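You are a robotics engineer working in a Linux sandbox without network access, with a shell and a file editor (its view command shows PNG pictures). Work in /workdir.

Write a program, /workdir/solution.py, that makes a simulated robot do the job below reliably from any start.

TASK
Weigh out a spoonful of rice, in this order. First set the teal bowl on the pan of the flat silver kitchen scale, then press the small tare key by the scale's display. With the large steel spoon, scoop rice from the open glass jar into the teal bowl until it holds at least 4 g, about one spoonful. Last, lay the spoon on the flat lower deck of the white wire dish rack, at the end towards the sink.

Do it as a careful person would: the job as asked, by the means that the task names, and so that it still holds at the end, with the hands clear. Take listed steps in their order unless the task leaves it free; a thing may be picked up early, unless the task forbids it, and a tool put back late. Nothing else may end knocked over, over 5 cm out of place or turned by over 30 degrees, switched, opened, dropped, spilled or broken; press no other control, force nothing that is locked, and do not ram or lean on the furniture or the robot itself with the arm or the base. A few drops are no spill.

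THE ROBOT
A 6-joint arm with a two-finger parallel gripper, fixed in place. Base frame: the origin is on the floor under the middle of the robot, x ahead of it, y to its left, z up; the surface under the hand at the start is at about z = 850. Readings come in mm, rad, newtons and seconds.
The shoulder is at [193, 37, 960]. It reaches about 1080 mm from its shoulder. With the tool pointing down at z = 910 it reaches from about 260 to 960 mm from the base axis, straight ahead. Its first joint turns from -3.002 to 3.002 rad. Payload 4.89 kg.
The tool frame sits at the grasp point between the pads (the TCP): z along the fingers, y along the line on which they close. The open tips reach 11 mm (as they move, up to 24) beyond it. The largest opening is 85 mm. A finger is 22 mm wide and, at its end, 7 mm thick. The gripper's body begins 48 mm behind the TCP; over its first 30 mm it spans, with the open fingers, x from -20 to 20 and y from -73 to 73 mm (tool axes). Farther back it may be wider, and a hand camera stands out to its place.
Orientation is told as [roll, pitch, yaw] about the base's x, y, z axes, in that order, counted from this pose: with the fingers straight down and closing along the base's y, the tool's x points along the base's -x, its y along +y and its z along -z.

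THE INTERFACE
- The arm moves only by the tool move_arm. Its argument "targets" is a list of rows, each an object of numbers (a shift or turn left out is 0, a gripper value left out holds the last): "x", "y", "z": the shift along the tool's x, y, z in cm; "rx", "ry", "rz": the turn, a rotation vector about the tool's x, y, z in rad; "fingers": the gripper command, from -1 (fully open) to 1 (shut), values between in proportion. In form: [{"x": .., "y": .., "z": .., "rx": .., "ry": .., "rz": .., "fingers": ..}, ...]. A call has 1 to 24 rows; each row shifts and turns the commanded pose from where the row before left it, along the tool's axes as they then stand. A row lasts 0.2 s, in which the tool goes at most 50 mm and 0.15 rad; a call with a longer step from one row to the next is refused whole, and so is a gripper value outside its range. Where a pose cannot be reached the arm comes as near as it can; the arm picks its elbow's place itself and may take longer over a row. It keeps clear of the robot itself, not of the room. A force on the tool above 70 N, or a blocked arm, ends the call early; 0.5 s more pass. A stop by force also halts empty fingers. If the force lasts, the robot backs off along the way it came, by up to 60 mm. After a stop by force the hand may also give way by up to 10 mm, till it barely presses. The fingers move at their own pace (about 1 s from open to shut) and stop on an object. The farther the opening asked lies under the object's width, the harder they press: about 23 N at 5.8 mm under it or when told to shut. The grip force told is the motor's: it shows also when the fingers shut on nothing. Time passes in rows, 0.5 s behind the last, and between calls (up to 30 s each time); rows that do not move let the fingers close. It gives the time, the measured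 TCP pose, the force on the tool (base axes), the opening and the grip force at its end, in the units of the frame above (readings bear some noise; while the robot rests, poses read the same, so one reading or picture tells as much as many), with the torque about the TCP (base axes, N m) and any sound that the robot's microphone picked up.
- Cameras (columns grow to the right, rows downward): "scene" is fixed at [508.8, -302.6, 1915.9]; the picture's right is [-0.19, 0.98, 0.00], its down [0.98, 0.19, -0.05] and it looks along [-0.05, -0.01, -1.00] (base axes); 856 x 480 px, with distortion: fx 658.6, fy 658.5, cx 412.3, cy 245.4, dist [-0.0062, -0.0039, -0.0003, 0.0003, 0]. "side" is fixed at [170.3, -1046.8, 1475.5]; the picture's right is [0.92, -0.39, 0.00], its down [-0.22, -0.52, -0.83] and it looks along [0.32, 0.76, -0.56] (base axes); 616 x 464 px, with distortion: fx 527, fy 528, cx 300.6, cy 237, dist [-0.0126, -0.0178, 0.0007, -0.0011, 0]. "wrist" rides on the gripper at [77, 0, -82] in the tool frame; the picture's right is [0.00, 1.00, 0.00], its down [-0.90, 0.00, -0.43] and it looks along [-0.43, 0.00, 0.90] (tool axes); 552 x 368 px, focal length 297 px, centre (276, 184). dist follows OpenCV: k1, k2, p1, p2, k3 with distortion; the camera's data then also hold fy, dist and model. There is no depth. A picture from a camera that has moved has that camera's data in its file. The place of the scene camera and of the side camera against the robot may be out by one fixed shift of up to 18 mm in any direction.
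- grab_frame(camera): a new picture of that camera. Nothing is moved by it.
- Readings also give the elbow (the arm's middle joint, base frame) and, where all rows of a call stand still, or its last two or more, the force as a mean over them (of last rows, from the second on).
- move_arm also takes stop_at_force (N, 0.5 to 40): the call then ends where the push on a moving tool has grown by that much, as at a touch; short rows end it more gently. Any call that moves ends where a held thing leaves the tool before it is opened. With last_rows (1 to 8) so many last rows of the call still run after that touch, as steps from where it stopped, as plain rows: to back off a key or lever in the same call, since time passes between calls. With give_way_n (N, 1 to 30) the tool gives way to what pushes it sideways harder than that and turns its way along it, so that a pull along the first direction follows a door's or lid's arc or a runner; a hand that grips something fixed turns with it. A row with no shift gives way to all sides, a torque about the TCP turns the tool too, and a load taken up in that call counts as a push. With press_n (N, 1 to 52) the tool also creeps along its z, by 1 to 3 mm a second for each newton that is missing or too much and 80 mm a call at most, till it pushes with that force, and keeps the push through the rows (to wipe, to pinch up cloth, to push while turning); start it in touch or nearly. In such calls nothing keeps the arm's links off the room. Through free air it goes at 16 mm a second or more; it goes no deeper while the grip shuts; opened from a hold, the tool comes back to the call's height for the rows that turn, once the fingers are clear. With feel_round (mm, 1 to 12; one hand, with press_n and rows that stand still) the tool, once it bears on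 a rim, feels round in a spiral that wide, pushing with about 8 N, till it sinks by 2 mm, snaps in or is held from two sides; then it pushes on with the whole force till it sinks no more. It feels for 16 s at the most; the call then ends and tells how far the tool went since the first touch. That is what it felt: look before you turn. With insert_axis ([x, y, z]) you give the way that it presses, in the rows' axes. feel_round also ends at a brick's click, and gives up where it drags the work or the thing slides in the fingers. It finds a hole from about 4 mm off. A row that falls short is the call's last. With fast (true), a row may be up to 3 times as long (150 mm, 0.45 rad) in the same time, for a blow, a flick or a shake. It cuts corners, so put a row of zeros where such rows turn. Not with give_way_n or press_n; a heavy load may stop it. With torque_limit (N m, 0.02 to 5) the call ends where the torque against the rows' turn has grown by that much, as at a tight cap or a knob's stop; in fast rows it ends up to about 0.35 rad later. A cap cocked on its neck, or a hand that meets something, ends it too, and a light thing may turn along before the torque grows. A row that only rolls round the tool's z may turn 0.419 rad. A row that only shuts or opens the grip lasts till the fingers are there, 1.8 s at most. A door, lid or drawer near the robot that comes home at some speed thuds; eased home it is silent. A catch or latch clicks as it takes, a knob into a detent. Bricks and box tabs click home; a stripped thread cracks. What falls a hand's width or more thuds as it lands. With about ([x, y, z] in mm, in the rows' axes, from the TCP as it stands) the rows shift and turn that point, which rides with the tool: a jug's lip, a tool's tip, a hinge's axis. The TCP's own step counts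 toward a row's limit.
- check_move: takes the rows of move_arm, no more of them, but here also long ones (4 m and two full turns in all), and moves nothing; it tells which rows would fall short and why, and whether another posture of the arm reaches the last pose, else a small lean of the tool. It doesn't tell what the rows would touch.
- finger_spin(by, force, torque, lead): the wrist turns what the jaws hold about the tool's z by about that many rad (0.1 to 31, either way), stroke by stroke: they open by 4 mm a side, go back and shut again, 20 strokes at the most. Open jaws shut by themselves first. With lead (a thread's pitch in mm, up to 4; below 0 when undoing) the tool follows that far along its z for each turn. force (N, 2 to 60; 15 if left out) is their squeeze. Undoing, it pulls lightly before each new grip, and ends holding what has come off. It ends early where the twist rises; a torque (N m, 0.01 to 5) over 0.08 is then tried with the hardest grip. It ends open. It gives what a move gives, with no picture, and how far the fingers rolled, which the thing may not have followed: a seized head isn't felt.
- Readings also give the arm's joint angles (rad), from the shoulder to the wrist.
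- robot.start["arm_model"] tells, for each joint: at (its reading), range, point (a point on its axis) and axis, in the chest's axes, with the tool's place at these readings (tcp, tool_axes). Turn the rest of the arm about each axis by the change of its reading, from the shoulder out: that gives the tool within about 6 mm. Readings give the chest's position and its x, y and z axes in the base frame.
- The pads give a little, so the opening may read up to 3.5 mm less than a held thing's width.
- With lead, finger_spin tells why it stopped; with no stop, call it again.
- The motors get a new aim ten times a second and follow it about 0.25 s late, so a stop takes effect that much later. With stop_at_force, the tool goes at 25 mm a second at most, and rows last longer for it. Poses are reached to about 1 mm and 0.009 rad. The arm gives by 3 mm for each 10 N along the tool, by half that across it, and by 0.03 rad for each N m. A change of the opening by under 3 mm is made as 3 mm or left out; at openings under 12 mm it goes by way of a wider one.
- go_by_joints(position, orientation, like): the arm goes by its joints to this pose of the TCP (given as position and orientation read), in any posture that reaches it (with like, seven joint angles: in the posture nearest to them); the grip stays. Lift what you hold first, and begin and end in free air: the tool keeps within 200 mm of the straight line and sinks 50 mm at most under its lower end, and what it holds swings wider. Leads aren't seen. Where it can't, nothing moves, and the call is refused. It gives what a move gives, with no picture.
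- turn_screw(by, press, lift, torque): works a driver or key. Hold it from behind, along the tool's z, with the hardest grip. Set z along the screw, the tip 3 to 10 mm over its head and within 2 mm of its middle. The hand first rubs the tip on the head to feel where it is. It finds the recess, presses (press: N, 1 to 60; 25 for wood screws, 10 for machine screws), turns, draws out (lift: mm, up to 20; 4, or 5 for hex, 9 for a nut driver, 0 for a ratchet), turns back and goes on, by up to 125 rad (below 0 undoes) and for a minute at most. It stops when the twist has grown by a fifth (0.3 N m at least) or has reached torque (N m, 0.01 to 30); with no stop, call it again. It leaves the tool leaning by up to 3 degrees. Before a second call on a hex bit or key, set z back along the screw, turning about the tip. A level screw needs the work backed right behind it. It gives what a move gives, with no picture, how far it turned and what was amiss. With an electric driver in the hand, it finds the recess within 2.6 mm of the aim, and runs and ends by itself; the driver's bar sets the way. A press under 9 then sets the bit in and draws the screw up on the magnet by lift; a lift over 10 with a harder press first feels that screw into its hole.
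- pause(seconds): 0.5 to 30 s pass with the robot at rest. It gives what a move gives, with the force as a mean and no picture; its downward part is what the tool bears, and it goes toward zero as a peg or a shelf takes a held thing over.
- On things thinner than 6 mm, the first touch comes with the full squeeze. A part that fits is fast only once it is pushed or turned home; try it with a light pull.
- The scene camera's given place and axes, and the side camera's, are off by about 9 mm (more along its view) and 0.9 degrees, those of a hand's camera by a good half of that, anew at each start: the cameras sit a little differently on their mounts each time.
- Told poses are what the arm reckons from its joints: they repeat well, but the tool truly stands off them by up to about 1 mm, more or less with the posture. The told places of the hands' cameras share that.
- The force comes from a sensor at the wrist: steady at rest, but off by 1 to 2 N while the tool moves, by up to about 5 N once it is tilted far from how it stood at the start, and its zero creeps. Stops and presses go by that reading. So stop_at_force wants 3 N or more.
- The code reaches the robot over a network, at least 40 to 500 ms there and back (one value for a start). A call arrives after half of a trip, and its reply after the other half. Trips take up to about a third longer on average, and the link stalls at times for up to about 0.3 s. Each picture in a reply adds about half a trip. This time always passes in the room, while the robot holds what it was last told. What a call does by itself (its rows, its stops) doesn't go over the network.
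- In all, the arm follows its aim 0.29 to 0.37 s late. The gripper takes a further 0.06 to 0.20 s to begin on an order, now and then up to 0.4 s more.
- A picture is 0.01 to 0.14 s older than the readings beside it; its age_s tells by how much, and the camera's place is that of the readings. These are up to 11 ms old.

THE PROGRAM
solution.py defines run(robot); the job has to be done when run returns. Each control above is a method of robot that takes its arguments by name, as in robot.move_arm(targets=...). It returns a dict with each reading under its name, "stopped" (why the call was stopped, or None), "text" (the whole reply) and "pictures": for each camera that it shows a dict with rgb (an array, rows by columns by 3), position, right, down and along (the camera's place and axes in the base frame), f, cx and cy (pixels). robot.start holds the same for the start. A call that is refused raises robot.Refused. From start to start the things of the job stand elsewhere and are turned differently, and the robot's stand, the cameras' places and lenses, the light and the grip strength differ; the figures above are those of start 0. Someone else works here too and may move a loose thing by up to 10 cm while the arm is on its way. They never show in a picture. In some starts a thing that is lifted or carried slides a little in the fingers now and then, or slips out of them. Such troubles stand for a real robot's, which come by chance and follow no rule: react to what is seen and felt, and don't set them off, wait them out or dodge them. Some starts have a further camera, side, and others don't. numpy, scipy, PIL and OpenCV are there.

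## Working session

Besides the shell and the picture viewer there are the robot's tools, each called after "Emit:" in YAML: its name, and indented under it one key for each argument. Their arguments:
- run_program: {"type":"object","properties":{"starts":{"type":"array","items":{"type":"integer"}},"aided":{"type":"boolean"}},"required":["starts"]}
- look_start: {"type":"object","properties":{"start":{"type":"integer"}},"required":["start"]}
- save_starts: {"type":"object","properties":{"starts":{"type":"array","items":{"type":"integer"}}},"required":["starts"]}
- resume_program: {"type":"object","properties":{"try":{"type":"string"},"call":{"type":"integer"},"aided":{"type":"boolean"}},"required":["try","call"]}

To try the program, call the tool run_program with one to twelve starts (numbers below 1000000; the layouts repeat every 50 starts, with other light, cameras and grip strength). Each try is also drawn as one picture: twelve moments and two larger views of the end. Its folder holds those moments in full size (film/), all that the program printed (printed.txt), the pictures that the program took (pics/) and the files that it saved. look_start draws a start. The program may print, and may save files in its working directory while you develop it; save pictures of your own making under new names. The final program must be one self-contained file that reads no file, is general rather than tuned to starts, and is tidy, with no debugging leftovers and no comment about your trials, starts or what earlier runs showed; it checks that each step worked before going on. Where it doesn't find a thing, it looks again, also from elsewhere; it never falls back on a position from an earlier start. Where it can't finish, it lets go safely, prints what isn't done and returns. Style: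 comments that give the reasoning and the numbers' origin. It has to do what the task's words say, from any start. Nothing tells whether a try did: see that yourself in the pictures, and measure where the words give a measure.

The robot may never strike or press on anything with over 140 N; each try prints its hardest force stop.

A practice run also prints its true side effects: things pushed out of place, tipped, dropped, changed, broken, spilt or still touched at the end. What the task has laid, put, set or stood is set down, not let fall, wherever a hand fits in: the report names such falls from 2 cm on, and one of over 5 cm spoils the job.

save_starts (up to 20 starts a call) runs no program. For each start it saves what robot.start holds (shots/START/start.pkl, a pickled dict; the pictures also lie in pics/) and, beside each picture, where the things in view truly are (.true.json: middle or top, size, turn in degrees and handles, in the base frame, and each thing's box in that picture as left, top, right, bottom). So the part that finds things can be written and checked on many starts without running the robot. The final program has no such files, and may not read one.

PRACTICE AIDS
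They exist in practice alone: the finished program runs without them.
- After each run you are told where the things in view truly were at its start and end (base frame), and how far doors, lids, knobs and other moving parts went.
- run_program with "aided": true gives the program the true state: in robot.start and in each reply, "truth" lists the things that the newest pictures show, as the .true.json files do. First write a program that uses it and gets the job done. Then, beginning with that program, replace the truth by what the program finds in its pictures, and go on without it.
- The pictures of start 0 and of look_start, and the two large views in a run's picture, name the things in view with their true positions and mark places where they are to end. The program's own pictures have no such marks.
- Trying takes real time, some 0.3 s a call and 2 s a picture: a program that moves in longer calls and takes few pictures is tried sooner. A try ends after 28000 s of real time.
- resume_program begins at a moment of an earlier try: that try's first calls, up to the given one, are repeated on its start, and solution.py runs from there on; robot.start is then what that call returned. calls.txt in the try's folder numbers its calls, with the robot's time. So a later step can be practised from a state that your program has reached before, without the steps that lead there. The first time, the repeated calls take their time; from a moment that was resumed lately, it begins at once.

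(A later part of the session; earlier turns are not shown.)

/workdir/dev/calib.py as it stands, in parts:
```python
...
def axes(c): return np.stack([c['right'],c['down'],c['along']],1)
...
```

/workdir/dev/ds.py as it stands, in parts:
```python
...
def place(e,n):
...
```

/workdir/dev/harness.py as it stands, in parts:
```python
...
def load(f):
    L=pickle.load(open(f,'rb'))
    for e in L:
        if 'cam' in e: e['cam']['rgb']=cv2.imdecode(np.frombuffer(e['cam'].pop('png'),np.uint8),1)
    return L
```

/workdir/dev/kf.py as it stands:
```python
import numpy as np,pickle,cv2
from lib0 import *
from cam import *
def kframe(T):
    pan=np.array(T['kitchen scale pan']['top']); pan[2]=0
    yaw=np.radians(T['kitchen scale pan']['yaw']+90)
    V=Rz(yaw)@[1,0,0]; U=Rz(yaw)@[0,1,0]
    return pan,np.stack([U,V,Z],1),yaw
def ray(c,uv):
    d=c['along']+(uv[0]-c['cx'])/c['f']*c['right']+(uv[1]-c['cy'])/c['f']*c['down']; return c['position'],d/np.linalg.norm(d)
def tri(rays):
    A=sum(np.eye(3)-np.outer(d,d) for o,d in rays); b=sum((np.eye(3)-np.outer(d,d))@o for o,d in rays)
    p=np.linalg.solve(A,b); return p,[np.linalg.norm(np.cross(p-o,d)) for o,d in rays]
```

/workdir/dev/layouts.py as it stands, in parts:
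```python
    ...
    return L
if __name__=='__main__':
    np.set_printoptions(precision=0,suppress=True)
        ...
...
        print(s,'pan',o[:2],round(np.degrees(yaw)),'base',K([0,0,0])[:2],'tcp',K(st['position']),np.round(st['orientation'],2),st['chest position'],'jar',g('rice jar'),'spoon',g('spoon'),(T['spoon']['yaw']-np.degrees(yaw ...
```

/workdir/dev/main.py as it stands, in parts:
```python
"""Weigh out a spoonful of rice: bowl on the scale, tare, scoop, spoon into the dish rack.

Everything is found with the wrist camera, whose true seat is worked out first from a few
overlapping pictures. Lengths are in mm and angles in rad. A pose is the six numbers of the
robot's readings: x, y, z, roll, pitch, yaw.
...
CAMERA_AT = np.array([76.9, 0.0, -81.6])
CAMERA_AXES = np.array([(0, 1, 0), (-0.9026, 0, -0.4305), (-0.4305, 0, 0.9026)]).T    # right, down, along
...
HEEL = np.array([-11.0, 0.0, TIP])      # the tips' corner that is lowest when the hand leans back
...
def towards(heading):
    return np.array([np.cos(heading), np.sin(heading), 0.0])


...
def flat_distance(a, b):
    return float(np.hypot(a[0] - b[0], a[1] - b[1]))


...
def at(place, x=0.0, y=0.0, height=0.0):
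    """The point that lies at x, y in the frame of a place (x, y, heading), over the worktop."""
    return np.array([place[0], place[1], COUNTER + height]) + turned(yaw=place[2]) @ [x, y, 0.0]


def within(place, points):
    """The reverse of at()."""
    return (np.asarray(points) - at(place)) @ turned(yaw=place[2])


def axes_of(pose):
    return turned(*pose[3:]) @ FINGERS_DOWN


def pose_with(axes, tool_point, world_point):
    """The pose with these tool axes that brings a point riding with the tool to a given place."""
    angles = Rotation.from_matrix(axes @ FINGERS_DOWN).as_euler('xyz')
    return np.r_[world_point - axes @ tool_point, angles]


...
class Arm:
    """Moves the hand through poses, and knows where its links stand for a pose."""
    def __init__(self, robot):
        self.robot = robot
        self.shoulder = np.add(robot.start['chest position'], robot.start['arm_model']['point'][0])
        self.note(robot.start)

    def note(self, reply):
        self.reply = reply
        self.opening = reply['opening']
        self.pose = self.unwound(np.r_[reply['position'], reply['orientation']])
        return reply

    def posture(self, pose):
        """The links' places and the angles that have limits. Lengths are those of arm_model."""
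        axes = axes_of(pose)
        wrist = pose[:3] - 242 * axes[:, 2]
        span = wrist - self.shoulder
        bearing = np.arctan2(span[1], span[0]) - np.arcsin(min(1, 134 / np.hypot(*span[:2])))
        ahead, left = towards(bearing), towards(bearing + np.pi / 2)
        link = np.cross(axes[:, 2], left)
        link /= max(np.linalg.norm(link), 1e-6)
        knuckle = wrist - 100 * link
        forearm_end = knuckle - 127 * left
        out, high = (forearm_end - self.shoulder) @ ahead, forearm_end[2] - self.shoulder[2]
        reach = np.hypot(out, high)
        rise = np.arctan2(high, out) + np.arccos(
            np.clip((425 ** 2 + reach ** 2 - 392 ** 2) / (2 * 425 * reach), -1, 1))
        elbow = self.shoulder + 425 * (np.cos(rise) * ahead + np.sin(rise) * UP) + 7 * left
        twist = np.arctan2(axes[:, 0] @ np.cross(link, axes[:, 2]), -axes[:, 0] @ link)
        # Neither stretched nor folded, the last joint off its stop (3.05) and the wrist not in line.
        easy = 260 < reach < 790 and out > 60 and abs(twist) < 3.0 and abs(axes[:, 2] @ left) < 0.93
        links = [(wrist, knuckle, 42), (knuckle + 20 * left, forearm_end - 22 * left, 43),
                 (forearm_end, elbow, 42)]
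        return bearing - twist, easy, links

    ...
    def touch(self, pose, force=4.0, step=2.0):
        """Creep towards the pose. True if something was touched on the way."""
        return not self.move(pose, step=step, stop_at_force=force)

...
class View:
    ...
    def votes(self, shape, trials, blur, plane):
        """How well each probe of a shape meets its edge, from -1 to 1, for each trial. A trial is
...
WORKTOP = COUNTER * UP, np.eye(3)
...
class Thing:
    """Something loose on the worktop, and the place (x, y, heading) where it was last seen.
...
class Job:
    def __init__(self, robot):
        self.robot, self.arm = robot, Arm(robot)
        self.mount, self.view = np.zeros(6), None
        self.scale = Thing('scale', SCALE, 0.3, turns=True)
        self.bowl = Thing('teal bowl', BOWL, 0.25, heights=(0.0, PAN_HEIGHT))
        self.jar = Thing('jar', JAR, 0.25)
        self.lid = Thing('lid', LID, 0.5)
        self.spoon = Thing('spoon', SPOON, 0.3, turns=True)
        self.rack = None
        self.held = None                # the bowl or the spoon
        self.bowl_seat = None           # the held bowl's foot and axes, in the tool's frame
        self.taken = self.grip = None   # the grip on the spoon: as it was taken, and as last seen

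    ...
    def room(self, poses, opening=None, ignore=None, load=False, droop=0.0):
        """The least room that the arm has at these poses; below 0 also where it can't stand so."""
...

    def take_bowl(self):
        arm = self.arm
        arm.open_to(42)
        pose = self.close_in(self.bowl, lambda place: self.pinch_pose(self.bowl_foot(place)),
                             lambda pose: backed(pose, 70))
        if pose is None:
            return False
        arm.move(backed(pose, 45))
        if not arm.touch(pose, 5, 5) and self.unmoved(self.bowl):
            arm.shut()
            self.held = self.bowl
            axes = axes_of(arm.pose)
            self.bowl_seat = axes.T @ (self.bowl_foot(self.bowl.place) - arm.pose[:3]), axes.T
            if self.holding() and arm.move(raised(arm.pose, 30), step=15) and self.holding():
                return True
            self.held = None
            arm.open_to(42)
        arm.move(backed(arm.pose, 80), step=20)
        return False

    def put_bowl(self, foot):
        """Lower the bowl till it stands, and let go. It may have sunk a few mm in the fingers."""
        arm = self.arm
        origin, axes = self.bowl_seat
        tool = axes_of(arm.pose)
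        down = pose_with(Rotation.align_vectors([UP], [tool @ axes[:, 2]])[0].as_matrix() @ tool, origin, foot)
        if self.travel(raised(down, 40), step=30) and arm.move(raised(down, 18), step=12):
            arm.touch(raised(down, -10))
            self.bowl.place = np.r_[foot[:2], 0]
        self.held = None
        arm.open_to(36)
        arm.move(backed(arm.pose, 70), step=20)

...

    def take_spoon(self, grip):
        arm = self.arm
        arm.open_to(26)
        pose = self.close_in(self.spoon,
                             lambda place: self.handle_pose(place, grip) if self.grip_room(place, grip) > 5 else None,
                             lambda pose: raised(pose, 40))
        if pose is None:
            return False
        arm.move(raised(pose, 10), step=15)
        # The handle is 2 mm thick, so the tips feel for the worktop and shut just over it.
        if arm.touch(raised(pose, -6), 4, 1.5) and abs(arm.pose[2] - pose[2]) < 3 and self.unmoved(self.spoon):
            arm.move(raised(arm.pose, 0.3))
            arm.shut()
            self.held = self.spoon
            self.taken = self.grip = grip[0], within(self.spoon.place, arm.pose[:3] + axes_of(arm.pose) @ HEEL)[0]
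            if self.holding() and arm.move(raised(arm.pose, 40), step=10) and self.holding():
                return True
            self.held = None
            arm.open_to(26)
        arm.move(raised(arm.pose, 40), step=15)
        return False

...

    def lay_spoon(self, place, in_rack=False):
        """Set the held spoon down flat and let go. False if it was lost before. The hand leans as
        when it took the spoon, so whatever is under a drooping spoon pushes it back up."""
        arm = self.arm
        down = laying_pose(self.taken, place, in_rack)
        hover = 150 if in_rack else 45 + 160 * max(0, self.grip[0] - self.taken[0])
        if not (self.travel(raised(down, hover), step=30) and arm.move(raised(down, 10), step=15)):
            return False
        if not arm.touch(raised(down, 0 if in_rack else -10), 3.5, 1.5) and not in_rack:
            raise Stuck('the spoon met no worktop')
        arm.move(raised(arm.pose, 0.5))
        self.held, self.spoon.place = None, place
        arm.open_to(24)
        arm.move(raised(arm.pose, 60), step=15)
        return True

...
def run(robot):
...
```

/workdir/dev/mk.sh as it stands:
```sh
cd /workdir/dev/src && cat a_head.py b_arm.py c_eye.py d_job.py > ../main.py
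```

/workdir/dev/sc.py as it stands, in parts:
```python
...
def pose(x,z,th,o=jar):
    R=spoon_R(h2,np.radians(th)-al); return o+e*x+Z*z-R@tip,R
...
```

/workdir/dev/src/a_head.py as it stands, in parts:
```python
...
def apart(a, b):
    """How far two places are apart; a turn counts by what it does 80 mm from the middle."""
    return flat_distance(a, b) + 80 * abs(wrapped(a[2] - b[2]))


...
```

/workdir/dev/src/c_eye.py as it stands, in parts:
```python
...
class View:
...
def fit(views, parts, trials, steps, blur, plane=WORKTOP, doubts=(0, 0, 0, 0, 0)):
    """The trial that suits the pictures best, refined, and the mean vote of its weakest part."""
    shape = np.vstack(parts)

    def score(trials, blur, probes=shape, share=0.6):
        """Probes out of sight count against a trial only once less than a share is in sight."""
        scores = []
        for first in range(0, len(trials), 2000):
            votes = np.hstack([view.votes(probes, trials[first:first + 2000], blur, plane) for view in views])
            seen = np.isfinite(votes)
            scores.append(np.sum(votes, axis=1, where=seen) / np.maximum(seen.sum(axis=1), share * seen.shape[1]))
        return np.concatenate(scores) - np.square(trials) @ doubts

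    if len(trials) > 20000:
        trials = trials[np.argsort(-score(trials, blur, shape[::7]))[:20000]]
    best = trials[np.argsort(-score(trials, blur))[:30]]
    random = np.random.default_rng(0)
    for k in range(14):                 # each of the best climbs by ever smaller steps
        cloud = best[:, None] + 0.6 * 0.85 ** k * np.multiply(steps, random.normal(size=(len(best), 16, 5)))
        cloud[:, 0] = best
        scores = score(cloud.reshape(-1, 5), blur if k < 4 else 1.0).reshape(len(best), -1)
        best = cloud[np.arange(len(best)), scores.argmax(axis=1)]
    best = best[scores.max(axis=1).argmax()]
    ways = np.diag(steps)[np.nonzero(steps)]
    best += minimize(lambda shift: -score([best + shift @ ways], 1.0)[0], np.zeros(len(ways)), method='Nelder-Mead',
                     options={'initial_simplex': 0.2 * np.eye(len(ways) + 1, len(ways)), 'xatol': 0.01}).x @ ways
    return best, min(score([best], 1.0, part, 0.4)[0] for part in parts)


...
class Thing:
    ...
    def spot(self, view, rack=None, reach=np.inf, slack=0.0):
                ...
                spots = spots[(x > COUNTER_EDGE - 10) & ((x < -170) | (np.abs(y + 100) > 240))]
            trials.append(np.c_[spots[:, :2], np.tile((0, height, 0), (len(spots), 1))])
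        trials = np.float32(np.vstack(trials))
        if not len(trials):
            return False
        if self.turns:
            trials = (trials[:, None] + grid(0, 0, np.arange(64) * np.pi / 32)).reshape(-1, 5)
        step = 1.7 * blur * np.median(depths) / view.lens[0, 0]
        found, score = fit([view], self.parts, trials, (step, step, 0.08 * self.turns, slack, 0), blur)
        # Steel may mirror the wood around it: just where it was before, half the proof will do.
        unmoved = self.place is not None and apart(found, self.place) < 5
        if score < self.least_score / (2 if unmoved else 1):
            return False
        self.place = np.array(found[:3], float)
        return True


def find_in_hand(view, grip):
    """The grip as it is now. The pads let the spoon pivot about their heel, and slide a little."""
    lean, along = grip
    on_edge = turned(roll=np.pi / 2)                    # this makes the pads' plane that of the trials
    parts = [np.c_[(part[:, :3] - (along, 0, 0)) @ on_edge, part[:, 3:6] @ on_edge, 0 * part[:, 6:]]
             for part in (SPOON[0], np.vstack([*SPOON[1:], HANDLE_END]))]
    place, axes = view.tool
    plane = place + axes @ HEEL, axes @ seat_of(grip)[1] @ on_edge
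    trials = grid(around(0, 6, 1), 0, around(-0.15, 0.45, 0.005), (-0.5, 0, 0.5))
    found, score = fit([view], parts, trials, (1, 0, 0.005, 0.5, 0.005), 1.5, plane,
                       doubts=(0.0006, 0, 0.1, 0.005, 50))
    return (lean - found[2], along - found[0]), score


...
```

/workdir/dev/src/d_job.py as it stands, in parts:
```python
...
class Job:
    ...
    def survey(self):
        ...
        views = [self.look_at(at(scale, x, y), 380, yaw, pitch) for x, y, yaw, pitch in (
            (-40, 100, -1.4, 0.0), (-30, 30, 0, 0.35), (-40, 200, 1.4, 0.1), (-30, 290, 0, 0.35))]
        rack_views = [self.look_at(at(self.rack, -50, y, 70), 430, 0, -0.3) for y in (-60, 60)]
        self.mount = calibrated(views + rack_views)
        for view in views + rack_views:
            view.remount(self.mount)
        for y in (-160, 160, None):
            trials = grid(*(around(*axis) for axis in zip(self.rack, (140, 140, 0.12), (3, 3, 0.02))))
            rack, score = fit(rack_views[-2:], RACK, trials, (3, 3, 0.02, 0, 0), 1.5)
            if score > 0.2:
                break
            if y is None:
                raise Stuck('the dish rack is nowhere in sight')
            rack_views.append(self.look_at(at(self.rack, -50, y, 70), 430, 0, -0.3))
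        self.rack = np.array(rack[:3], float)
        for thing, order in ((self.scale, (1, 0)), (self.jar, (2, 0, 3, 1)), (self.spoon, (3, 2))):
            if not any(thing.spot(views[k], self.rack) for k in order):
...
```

```bash
cd /workdir/dev; cat layouts.py | head -30; cat > fake.py <<'EOF'
"""Logic and kinematics check with a stand-in robot: no physics, truth instead of pictures."""
import pickle,json,glob,sys,inspect,numpy as np,main as M,io,contextlib,collections
from main import *
def truth(s):
    T={}
    for f in glob.glob(f'/workdir/shots/{s}/**/*.true.json',recursive=True):
        d=json.load(open(f)); d=d if isinstance(d,list) else d.get('things',d)
        for t in d:
            if t['name']=='dish rack' and 'top' not in t: continue
            T[t['name']]=t
    return T
class Fake:
    class Refused(Exception): pass
    def __init__(s,k,rng,shift):
        s.start=pickle.load(open(f'/workdir/shots/{k}/start.pkl','rb')); T=truth(k); s.rng=rng
        s.pose=np.r_[s.start['position'],s.start['orientation']]; s.opening=85; s.t=0; s.grams=0; s.held=None; s.droop=0
        sc=np.r_[T['kitchen scale pan']['top'][:2],np.radians(T['kitchen scale pan']['yaw']+90)]; s.rack=np.r_[at(sc,295,248)[:2],sc[2]]
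        g=lambda n,d:np.r_[T[n]['centre'][:2],np.radians(T[n]['yaw']) if n=='spoon' else 0] if n in T else np.r_[at(sc,*d)[:2],0]
        s.P={'scale':sc,'teal bowl':g('bowl',(-40,590)),'jar':g('rice jar',(0,180)),'lid':g('lid',(91,310)),'spoon':g('spoon',(-60,320))}
        s.moved=None
        if shift:
            for _ in range(200):
                n=rng.choice(['teal bowl','jar','spoon']); old=s.P[n].copy(); s.P[n]=old+rng.uniform(50,100)*towards(rng.uniform(0,7))
                if s.valid(): s.moved=n,within(sc,at(s.P[n]))[:2].round(); break
                s.P[n]=old
        s.low=(99,'')
    def valid(s):
        sc=s.P['scale']; D={'teal bowl':[(0,68)],'jar':[(0,45)],'lid':[(0,39)],'spoon':[(-88,7),(-45,7),(0,7),(67,25)]}
        B={n:[(within(sc,at(s.P[n],x))[:2],r) for x,r in v] for n,v in D.items()}
        for n,v in B.items():
            for p,r in v:
                if n!='lid' and (p[0]<-150+r*0.6 or p[0]>145-r or p[1]<88+r or p[1]>740-r or (p[1]>380-r and p[0]>40-r*0.6)): return False
                if any(np.linalg.norm(p-q)<r+u+3 for m,w in B.items() if m!=n for q,u in w): return False
        return True
    def reply(s,stopped=None): return dict(position=s.pose[:3],orientation=s.pose[3:],opening=s.opening,stopped=stopped)
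    def move_arm(s,targets,**kw):
        who=[f.function for f in inspect.stack(0)[1:7]]; s.t+=0.7
        for r in targets:
            if 'fingers' in r:
                s.opening=(1-r['fingers'])*42.5; s.t+=1
                if s.held and s.opening>20:
                    if s.held=='spoon': s.P['spoon']=s.job.spoon.place.copy()
                    else: s.P[s.held]=s.job.bowl.place.copy()
                    s.held=None; s.droop=0
                if s.opening<1 and 'take_bowl' in who: s.held='teal bowl'; s.opening=5
                if s.opening<1 and 'take_spoon' in who: s.held='spoon'; s.opening=12
                continue
            R=axes_of(s.pose); d=np.array([r[k] for k in 'xyz'])*10; w=[r[k] for k in('rx','ry','rz')]
            assert np.linalg.norm(d)<=50 and np.linalg.norm(w)<=0.15
            s.pose=pose_with(R@Rotation.from_rotvec(w).as_matrix(),np.zeros(3),s.pose[:3]+R@d); s.t+=max(0.2,np.linalg.norm(d)/25*('stop_at_force' in kw))
            if s.job.rack is not None:
                g=s.job.room([s.pose],ignore=s.job.bowl if 'take_bowl' in who or 'put_bowl' in who else None)
                if g<s.low[0]: s.low=(round(g),'/'.join(who[::-1][-5:-1]))
            if s.held=='spoon' and s.rng.random()<0.008: s.droop+=0.1
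            if 'touch' in who and ('take_spoon' in who or 'lay_spoon' in who) and (s.pose[:3]+axes_of(s.pose)@HEEL)[2]<850.7: return s.reply('touch')
        if 'pour' in who and 'travel' not in who: s.grams+=0.6
        return s.reply()
    def grab_frame(s,camera):
        R=axes_of(s.pose); A=R@CAMERA_AXES; s.t+=0.3
        return {'pictures':{'wrist':dict(rgb=np.zeros((368,552,3),np.uint8),f=296.7,cx=276,cy=184,position=s.pose[:3]+R@CAMERA_AT,right=A[:,0],down=A[:,1],along=A[:,2])}}
def trial(k,seed):
    F=Fake(k,np.random.default_rng(seed*100+k),seed>0); log=collections.Counter()
    def spot(self,view,rack=None,reach=np.inf,slack=0):
        p=F.P[self.name]; t=np.r_[p,18*(self.name=='teal bowl' and flat_distance(p,F.P['scale'])<30),0]
        vis=[np.isfinite(view.votes(q,t[None],1.0,WORKTOP)).mean() for q in self.parts]
        if min(vis)<0.3 or np.mean(vis)<0.5 or (self.place is not None and flat_distance(p,self.place)>reach): log['miss '+self.name]+=1; return False
        self.place=p.copy(); return True
    Thing.spot=spot; M.calibrated=lambda v:np.zeros(6); M.fit=lambda *a,**k:(np.r_[F.rack,0,0],1)
    M.read_display=lambda v,sc:int(F.grams); M.find_in_hand=lambda v,g:((F.job.taken[0]+F.droop,g[1]),1)
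    init=Job.__init__
    def ini(self,r): init(self,r); F.job=self
    Job.__init__=ini; ts=Job.take_spoon
    def take(self,g): log['take']+=1; return ts(self,g)
    Job.take_spoon=take; o=io.StringIO()
    with contextlib.redirect_stdout(o): M.run(F)
    Job.__init__=init; Job.take_spoon=ts
    print(k,seed,F.moved,o.getvalue().split('\n')[-2],round(F.t),F.low,dict(log),flush=True)
if __name__=='__main__':
    for seed in eval(sys.argv[1]):
        for k in eval(sys.argv[2]): trial(k,seed)
EOF
time (python3 fake.py "[0]" "range(0,20,2)" > o1.txt 2>&1 & python3 fake.py "[0]" "range(1,20,2)" > o2.txt 2>&1; wait); cat o1.txt o2.txt
```

```text
import pickle,json,glob,numpy as np
from kf import *
def layouts():
    L={}
    for s in range(20):
        T={}
        for f in glob.glob(f'/workdir/shots/{s}/pics/*.true.json'):
            j=json.load(open(f)); 
            for t in (j if isinstance(j,list) else j.get('things',j.get('truth'))): T[t['name']]=t
        L[s]=T
    return L
if __name__=='__main__':
    np.set_printoptions(precision=0,suppress=True)
    for s,T in layouts().items():
        st=pickle.load(open(f'/workdir/shots/{s}/start.pkl','rb'))
        if 'kitchen scale pan' not in T: print(s,'no pan',list(T)); continue
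        o,B,yaw=kframe(T); K=lambda p:(np.array(p)-o)@B
        g=lambda n,k='centre': K(T[n][k])[:2] if n in T else None
        print(s,'pan',o[:2],round(np.degrees(yaw)),'base',K([0,0,0])[:2],'tcp',K(st['position']),np.round(st['orientation'],2),st['chest position'],'jar',g('rice jar'),'spoon',g('spoon'),(T['spoon']['yaw']-np.degrees(yaw)-90+180)%360-180 if 'spoon' in T else None,'bowl',g('bowl'),'rack',g('dish rack','top'))
0 0 None Not done: laying the spoon in the rack (the spoon would not stay in the fingers). 358 (19, 'trial/run/fill_bowl/pour') {'miss scale': 1, 'miss jar': 1, 'take': 10, 'miss spoon': 8}
2 0 None Not done: laying the spoon in the rack (the spoon would not stay in the fingers). 354 (21, 'trial/run/fill_bowl/pour') {'miss scale': 2, 'take': 10, 'miss spoon': 8, 'miss jar': 7}
4 0 None Not done: laying the spoon in the rack (the spoon would not stay in the fingers). 332 (-100, 'trial/run/fill_bowl/pour') {'miss scale': 1, 'take': 9, 'miss spoon': 8}
6 0 None Not done: laying the spoon in the rack (the spoon would not stay in the fingers). 335 (16, 'hold_spoon/take/take_spoon/touch') {'miss scale': 2, 'miss jar': 8, 'take': 9, 'miss spoon': 8}
8 0 None Not done: laying the spoon in the rack (the spoon would not stay in the fingers). 331 (18, 'trial/run/fill_bowl/pour') {'miss scale': 1, 'take': 9, 'miss spoon': 8}
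10 0 None Not done: laying the spoon in the rack (the spoon would not stay in the fingers). 331 (22, 'trial/run/tare/touch') {'miss scale': 1, 'take': 9, 'miss spoon': 8}
12 0 None Not done: scooping the rice, laying the spoon in the rack (there is no free way for the arm). 162 (22, 'trial/run/tare/touch') {'miss scale': 1, 'miss jar': 1, 'take': 1}
14 0 None Not done: laying the spoon in the rack (the spoon would not stay in the fingers). 378 (18, 'trial/run/fill_bowl/pour') {'miss scale': 2, 'take': 11, 'miss spoon': 8}
16 0 None Not done: scooping the rice, laying the spoon in the rack (there is no free way for the arm). 181 (18, 'trial/run/fill_bowl/pour') {'miss scale': 1, 'take': 2}
18 0 None Not done: scooping the rice, laying the spoon in the rack (there is no free way for the arm). 196 (18, 'trial/run/fill_bowl/pour') {'miss scale': 1, 'take': 1}
1 0 None Not done: laying the spoon in the rack (the spoon would not stay in the fingers). 332 (22, 'trial/run/tare/touch') {'miss scale': 1, 'take': 9, 'miss spoon': 8, 'miss jar': 7}
3 0 None Not done: laying the spoon in the rack (the spoon would not stay in the fingers). 338 (22, 'trial/run/tare/touch') {'miss scale': 1, 'miss jar': 8, 'take': 9, 'miss spoon': 8}
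5 0 None Not done: laying the spoon in the rack (the spoon would not stay in the fingers). 358 (17, 'trial/run/fill_bowl/pour') {'miss scale': 2, 'miss jar': 8, 'take': 10, 'miss spoon': 8}
7 0 None Not done: laying the spoon in the rack (the spoon would not stay in the fingers). 355 (20, 'trial/run/fill_bowl/pour') {'miss scale': 1, 'miss jar': 8, 'take': 10, 'miss spoon': 8}
9 0 None Not done: scooping the rice, laying the spoon in the rack (there is no free way for the arm). 199 (-100, 'trial/run/fill_bowl/scoop') {'miss scale': 2, 'take': 1}
11 0 None Not done: laying the spoon in the rack (the spoon would not stay in the fingers). 352 (18, 'trial/run/fill_bowl/pour') {'miss scale': 1, 'miss jar': 1, 'take': 10, 'miss spoon': 8}
13 0 None Not done: scooping the rice, laying the spoon in the rack (there is no free way for the arm). 193 (-100, 'trial/run/fill_bowl/scoop') {'miss scale': 2, 'take': 2}
15 0 None Not done: laying the spoon in the rack (the spoon would not stay in the fingers). 359 (18, 'trial/run/fill_bowl/pour') {'miss scale': 3, 'take': 10, 'miss spoon': 8}
17 0 None Not done: scooping the rice, laying the spoon in the rack (there is no free way for the arm). 161 (22, 'trial/run/tare/touch') {'miss scale': 1, 'miss jar': 1, 'take': 1}
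19 0 None Not done: laying the spoon in the rack (the spoon would not stay in the fingers). 351 (18, 'trial/run/fill_bowl/pour') {'miss scale': 1, 'take': 10, 'miss spoon': 8}
real	0m23.113s
user	0m44.890s
sys	0m0.942s
```

```bash
cd /workdir/dev; python3 - <<'EOF'
s=open('src/c_eye.py').read()
s=s.replace('''    """The trial that suits the pictures best, refined, and the mean vote of its weakest part."""''','''    """The trial that suits the pictures best, refined; its mean vote and that of its weakest part."""''')
s=s.replace("    return best, min(score([best], 1.0, part, 0.4)[0] for part in parts)","    return best, score([best], 1.0)[0], min(score([best], 1.0, part, 0.4)[0] for part in parts)")
s=s.replace('''        found, score = fit([view], self.parts''','''        found, mean, weakest = fit([view], self.parts''')
s=s.replace('''        # Steel may mirror the wood around it: just where it was before, half the proof will do.
''','''        # Just where it was before, a part may be out of sight, or mirror the wood around it.
''').replace("        if score < self.least_score / (2 if unmoved else 1):","        if (mean if unmoved else weakest) < self.least_score:")
s=s.replace("    found, score = fit([view], parts, trials, (1, 0, 0.005","    found, _, score = fit([view], parts, trials, (1, 0, 0.005").replace("plane,\n                       doubts","plane,\n                          doubts")
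open('src/c_eye.py','w').write(s)
s=open('src/d_job.py').read()
s=s.replace("rack, score = fit(","rack, _, score = fit(")
open('src/d_job.py','w').write(s)
s=open('fake.py').read()
s=s.replace("(np.r_[F.rack,0,0],1)","(np.r_[F.rack,0,0],1,1)").replace("if min(vis)<0.3 or","if (min(vis)<0.3 and not(self.place is not None and apart(p,self.place)<5)) or")
open('fake.py','w').write(s)
EOF
sh mk.sh; python3 - <<'EOF'
import fake,main as M,inspect,numpy as np
src=inspect.getsource(M.Arm.posture).replace("        links = [","        if not easy and DBG and inspect.stack(0)[2].function=='travel': DBG.pop(); print('  ',[f.function for f in inspect.stack(0)[3:6]],round(reach),round(out),round(twist,2),round(axes[:,2]@left,2),file=sys.stderr)\n        links = [")
import textwrap,sys; M.sys=sys; M.inspect=inspect; exec(textwrap.dedent(src),M.__dict__); M.Arm.posture=M.posture
for k in (4,9,12,13,16,17,18): M.DBG=[1,1]; fake.trial(k,0)
EOF
```

```text
4 0 None Done. 246 (-100, 'trial/run/fill_bowl/pour') {'miss scale': 1, 'take': 2}
9 0 None Not done: scooping the rice, laying the spoon in the rack (there is no free way for the arm). 199 (-100, 'trial/run/fill_bowl/scoop') {'miss scale': 2, 'take': 1}
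12 0 None Not done: scooping the rice, laying the spoon in the rack (there is no free way for the arm). 162 (22, 'trial/run/tare/touch') {'miss scale': 1, 'miss jar': 1, 'take': 1}
13 0 None Not done: scooping the rice, laying the spoon in the rack (there is no free way for the arm). 193 (-100, 'trial/run/fill_bowl/scoop') {'miss scale': 2, 'take': 2}
16 0 None Not done: scooping the rice, laying the spoon in the rack (there is no free way for the arm). 181 (18, 'trial/run/fill_bowl/pour') {'miss scale': 1, 'take': 2}
17 0 None Not done: scooping the rice, laying the spoon in the rack (there is no free way for the arm). 161 (22, 'trial/run/tare/touch') {'miss scale': 1, 'miss jar': 1, 'take': 1}
18 0 None Not done: scooping the rice, laying the spoon in the rack (there is no free way for the arm). 196 (18, 'trial/run/fill_bowl/pour') {'miss scale': 1, 'take': 1}   ['come_over', 'pour', 'fill_bowl'] 568 526 -1.29 -0.93
   ['come_over', 'pour', 'fill_bowl'] 568 526 -1.29 -0.93
   ['come_over', 'pour', 'fill_bowl'] 594 549 -0.81 -0.95
   ['come_over', 'pour', 'fill_bowl'] 594 549 -0.81 -0.95
   ['come_over', 'pour', 'fill_bowl'] 549 502 -1.21 -0.93
   ['come_over', 'pour', 'fill_bowl'] 549 502 -1.21 -0.93
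   ['come_over', 'pour', 'fill_bowl'] 439 385 -1.33 -0.93
   ['come_over', 'pour', 'fill_bowl'] 439 385 -1.33 -0.93
   ['come_over', 'pour', 'fill_bowl'] 586 537 -0.73 -0.93
   ['come_over', 'pour', 'fill_bowl'] 586 537 -0.73 -0.93
   ['come_over', 'pour', 'fill_bowl'] 512 464 -1.19 -0.94
   ['come_over', 'pour', 'fill_bowl'] 512 464 -1.19 -0.94
```

```bash
cd /workdir/dev && ls . src ../runs | head -100 && wc -l src/*.py && cat src/a_head.py src/b_arm.py
```

```text
.:
X.pkl
__pycache__
calib.py
cam.py
dims.py
dims2.py
ds.py
ev.py
ev1.pkl
ev2.pkl
evh.py
evs.py
exp_scoop.py
fake.py
geo.py
harness.py
inh.py
kf.py
layouts.py
lib0.py
ll.py
m1.png
m2.png
m3.png
main.py
mk.sh
mkdig.py
mont.py
o1.txt
o2.txt
orth.py
ovl.py
pm.py
rackopt.py
rackopt2.py
rackopt3.py
rackopt4.py
rel.py
rk.py
sc.py
show.py
sol_aided.py
sol_rehearse.py
src
strips.py

../runs:
002_start0
003_start0
004_start0
005_start0
006_start0
007_start0
008_start0
009_start0
010_start0
011_start0
011_start1
011_start2
011_start3
012_start0
012_start1
013_start0
013_start1
014_start2
014_start3
014_start4
014_start5
015_start4
016_start0
017_start4
017_start5
017_start6
017_start7
017_start8
017_start9
018_start8

src:
a_head.py
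b_arm.py
c_eye.py
c_stub.py
d_job.py
  152 src/a_head.py
   89 src/b_arm.py
  309 src/c_eye.py
   22 src/c_stub.py
  481 src/d_job.py
 1053 total
"""Weigh out a spoonful of rice: bowl on the scale, tare, scoop, spoon into the dish rack.

Everything is found with the wrist camera, whose true seat is worked out first from a few
overlapping pictures. Lengths are in mm and angles in rad. A pose is the six numbers of the
robot's readings: x, y, z, roll, pitch, yaw.
"""
import itertools

import cv2
import numpy as np
from scipy.optimize import least_squares, minimize
from scipy.spatial.transform import Rotation

UP = np.array([0.0, 0.0, 1.0])
COUNTER = 850.0                         # height of the worktop, from the robot's description

# The hand. The camera's seat is from the description; the rest was felt or taken from pictures.
FINGERS_DOWN = np.diag([-1.0, 1.0, -1.0])           # the tool's axes at roll = pitch = yaw = 0
CAMERA_AT = np.array([76.9, 0.0, -81.6])
CAMERA_AXES = np.array([(0, 1, 0), (-0.9026, 0, -0.4305), (-0.4305, 0, 0.9026)]).T    # right, down, along
TIP = 24.2                              # reach of the nearly shut finger tips beyond the TCP
HEEL = np.array([-11.0, 0.0, TIP])      # the tips' corner that is lowest when the hand leans back

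# Sizes of the things, measured in pictures. Places on the scale count from the middle of its
# pan and places on the rack from the middle of the lower deck's end by the sink; in both, x runs
# towards the wall and y along the worktop towards the sink.
PAN_HEIGHT = 18.0
KEY_AT, KEY_HEIGHT = (-104.0, -55.0), 21.0
DISPLAY_AT = (-104.0, 0.0)
BOWL_RADIUS, BOWL_HEIGHT = 67.5, 59.0
JAR_RADIUS, JAR_HEIGHT = 45.0, 148.0
SPOON_HALF = 94.5                       # the spoon's own frame: x from its middle to its lip, z up
LIP = np.array([SPOON_HALF, 0.0, 6.0])
DECK_HEIGHT = 51.0
RACK_FROM_SCALE = (295.0, 248.0)        # only where to look for the rack first
COUNTER_EDGE = -450.0                   # the worktop's front edge, in the rack's frame

# What the arm has to keep clear of, in the rack's frame: x, y and z ranges (z over the worktop).
FURNITURE = np.array([
    [(-152, -135), (-322, 118), (0, 154)],          # the rack's front side
    [(-152, 205), (106, 118), (0, 154)],            # its side towards the sink
    [(-144, 205), (-322, -99), (0, 277)],           # its upper tier
    [(66, 205), (-70, 92), (0, 147)],               # its cutlery cups
    [(-110, 260), (230, 502), (0, 260)],            # tap and bottle
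    [(-145, 300), (-1500, 502), (620, 1500)],       # wall cupboards with their handles
    [(-700, 300), (500, 600), (-850, 1500)],        # the wall at the worktop's end
], float)

# A grip on the spoon is how far the hand leans back from the lip, and where along the spoon it
# holds. Scooping wants the hand out of the jar's way, the narrow rack wants it upright.
SCOOPING_GRIP = (0.97, -64.0)
RACK_GRIP = (0.1, -45.0)

# The way of the spoon's lip as (ahead of the vessel's axis, over the worktop, dip in degrees).
# The jar is 84 mm wide inside and filled to 80; from 100 to 118 it narrows to a neck of 64. The
# spoon goes in steeply, crosses to the far wall, and rises as flat as the near rim lets it.
OVER_JAR = (45, 195, 60)                # here the camera sees all of the jar's ring
INTO_JAR = [(5, 170, 70), (5, 85, 70)]
THROUGH_RICE = [(14, 70, 62), (30, 62, 59), (37, 68, 54), (37, 82, 49)]
OUT_OF_JAR = [(35, 96, 44), (27, 108, 41), (25.5, 120, 33), (25.5, 130, 24), (25.5, 142, 13), (25.5, 157, 0),
              (25.5, 195, 3)]
# Pouring keeps the fingers 170 high, over the jar beside the scale, and the lip well inside the bowl.
POURING = [(12, 195, 3), (12, 135, 12), (12, 100, 25), (8, 70, 40), (0, 55, 60), (-5, 55, 80), (-5, 55, 95)]

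GRAMS_WANTED = 5                        # the display rounds, so 4 might be only 3.5 g


class Stuck(Exception):
    """A step can't be done."""


# ---------------------------------------------------------------- geometry

def turned(roll=0.0, pitch=0.0, yaw=0.0):
    return Rotation.from_euler('xyz', [roll, pitch, yaw]).as_matrix()


def towards(heading):
    return np.array([np.cos(heading), np.sin(heading), 0.0])


def wrapped(angle):
    return (angle + np.pi) % (2 * np.pi) - np.pi


def flat_distance(a, b):
    return float(np.hypot(a[0] - b[0], a[1] - b[1]))


def apart(a, b):
    """How far two places are apart; a turn counts by what it does 80 mm from the middle."""
    return flat_distance(a, b) + 80 * abs(wrapped(a[2] - b[2]))


def at(place, x=0.0, y=0.0, height=0.0):
    """The point that lies at x, y in the frame of a place (x, y, heading), over the worktop."""
    return np.array([place[0], place[1], COUNTER + height]) + turned(yaw=place[2]) @ [x, y, 0.0]


def within(place, points):
    """The reverse of at()."""
    return (np.asarray(points) - at(place)) @ turned(yaw=place[2])


def axes_of(pose):
    return turned(*pose[3:]) @ FINGERS_DOWN


def pose_with(axes, tool_point, world_point):
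    """The pose with these tool axes that brings a point riding with the tool to a given place."""
    angles = Rotation.from_matrix(axes @ FINGERS_DOWN).as_euler('xyz')
    return np.r_[world_point - axes @ tool_point, angles]


def raised(pose, by):
    return np.r_[pose[:3] + by * UP, pose[3:]]


def backed(pose, by):
    return np.r_[pose[:3] - by * axes_of(pose)[:, 2], pose[3:]]


def viewing(target, distance, yaw, pitch=0.35):
    """The pose that puts the target in the middle of the picture; pitch 0.44 looks straight down."""
    return pose_with(turned(0, pitch, yaw) @ FINGERS_DOWN, CAMERA_AT + distance * CAMERA_AXES[:, 2], target)


def seat_of(grip):
    """The held spoon's origin and axes in the tool's frame."""
    lean, along = grip
    axes = turned(pitch=-lean) @ np.diag([1.0, -1.0, -1.0])
    return HEEL - along * axes[:, 0], axes


def spoon_pose(grip, point, goal, heading, dip=0.0, roll=0.0):
    """The pose that brings a point of the held spoon to the goal, at this heading and dip."""
    origin, axes = seat_of(grip)
    return pose_with(turned(roll, dip, heading) @ axes.T, origin + axes @ point, goal)


def laying_pose(grip, place, in_rack=False):
    """In the rack the hand leans away from the upper tier and stays 6 mm over the wires."""
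    height, roll = (DECK_HEIGHT + 6.5, 0.2) if in_rack else (0.0, 0.0)
    return spoon_pose(grip, np.zeros(3), at(place, height=height), place[2], 0, roll)


def between(a, b, step, turn):
    """Evenly spaced poses after a, up to b."""
    angle = np.linalg.norm(b[3:] - a[3:])
    count = max(1, int(np.ceil(max(np.linalg.norm(b[:3] - a[:3]) / step, angle / turn))))
    return [a + (b - a) * (i + 1) / count for i in range(count)]


# ---------------------------------------------------------------- the arm

class Arm:
    """Moves the hand through poses, and knows where its links stand for a pose."""

    def __init__(self, robot):
        self.robot = robot
        self.shoulder = np.add(robot.start['chest position'], robot.start['arm_model']['point'][0])
        self.note(robot.start)

    def note(self, reply):
        self.reply = reply
        self.opening = reply['opening']
        self.pose = self.unwound(np.r_[reply['position'], reply['orientation']])
        return reply

    def posture(self, pose):
        """The links' places and the angles that have limits. Lengths are those of arm_model."""
        axes = axes_of(pose)
        wrist = pose[:3] - 242 * axes[:, 2]
        span = wrist - self.shoulder
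        bearing = np.arctan2(span[1], span[0]) - np.arcsin(min(1, 134 / np.hypot(*span[:2])))
        ahead, left = towards(bearing), towards(bearing + np.pi / 2)
        link = np.cross(axes[:, 2], left)
        link /= max(np.linalg.norm(link), 1e-6)
        knuckle = wrist - 100 * link
        forearm_end = knuckle - 127 * left
        out, high = (forearm_end - self.shoulder) @ ahead, forearm_end[2] - self.shoulder[2]
        reach = np.hypot(out, high)
        rise = np.arctan2(high, out) + np.arccos(
            np.clip((425 ** 2 + reach ** 2 - 392 ** 2) / (2 * 425 * reach), -1, 1))
        elbow = self.shoulder + 425 * (np.cos(rise) * ahead + np.sin(rise) * UP) + 7 * left
        twist = np.arctan2(axes[:, 0] @ np.cross(link, axes[:, 2]), -axes[:, 0] @ link)
        # Neither stretched nor folded, the last joint off its stop (3.05) and the wrist not in line.
        easy = 260 < reach < 790 and out > 60 and abs(twist) < 3.0 and abs(axes[:, 2] @ left) < 0.93
        links = [(wrist, knuckle, 42), (knuckle + 20 * left, forearm_end - 22 * left, 43),
                 (forearm_end, elbow, 42)]
        return bearing - twist, easy, links

    def unwound(self, pose):
        """The same pose with the yaw that the last joint reaches without passing its stop."""
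        yaw = self.posture(pose)[0]
        return np.r_[pose[:5], yaw + wrapped(pose[5] - yaw)]

    def balls(self, pose, opening):
        """Balls (x, y, z, radius) that cover the hand and arm, the 8 of the fingers first."""
        axes = axes_of(pose)
        half = opening / 2
        rods = [((0, s * (half + 3), 13), (0, s * (half + 8), -20), 11) for s in (-1, 1)]
        rods += [((0, s * (half + 14), -28), (0, s * (46 + half / 3), -68), 19) for s in (-1, 1)]
        rods += [((0, -22, -85), (0, 22, -85), 24), ((0, 0, -125), (0, 0, -175), 41),       # body
                 ((0, 0, -200), (0, 0, -265), 41), ((81, 0, -100), (81, 0, -100), 22),      # camera
                 ((70, 0, -108), (40, 0, -125), 8)]
        rods += [((-47, -14, z), (-47, 14, z), 12) for z in (-96, -116)]                    # box
        rods = [(pose[:3] + axes @ a, pose[:3] + axes @ b, r) for a, b, r in rods]
        rods += self.posture(pose)[2]
        counts = [4] * (len(rods) - 2) + [7, 14]
        return np.vstack([np.linspace(np.r_[a, r], np.r_[b, r], n) for (a, b, r), n in zip(rods, counts)])

    def move(self, *poses, step=45.0, turn=0.13, **options):
        """Go through the poses, by at most step and turn a row. False if the move was stopped."""
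        way = [self.pose]
        for pose in poses:
            way += between(way[-1], self.unwound(pose), step, turn)
        rows = []
        for a, b in zip(way, way[1:]):
            axes = axes_of(a)
            shift = axes.T @ (b[:3] - a[:3]) / 10
            spin = Rotation.from_matrix(axes.T @ axes_of(b)).as_rotvec()
            rows.append(dict(zip(('x', 'y', 'z', 'rx', 'ry', 'rz'), map(float, np.r_[shift, spin]))))
        for first in range(0, len(rows), 24):
            if self.note(self.robot.move_arm(targets=rows[first:first + 24], **options))['stopped']:
                return False
        return True

    def touch(self, pose, force=4.0, step=2.0):
        """Creep towards the pose. True if something was touched on the way."""
        return not self.move(pose, step=step, stop_at_force=force)

    def open_to(self, width):
        self.note(self.robot.move_arm(targets=[{'fingers': 1 - 2 * width / 85}]))

    def shut(self):
        self.open_to(0)

    def wait(self, seconds):
        self.note(self.robot.pause(seconds=seconds))
```

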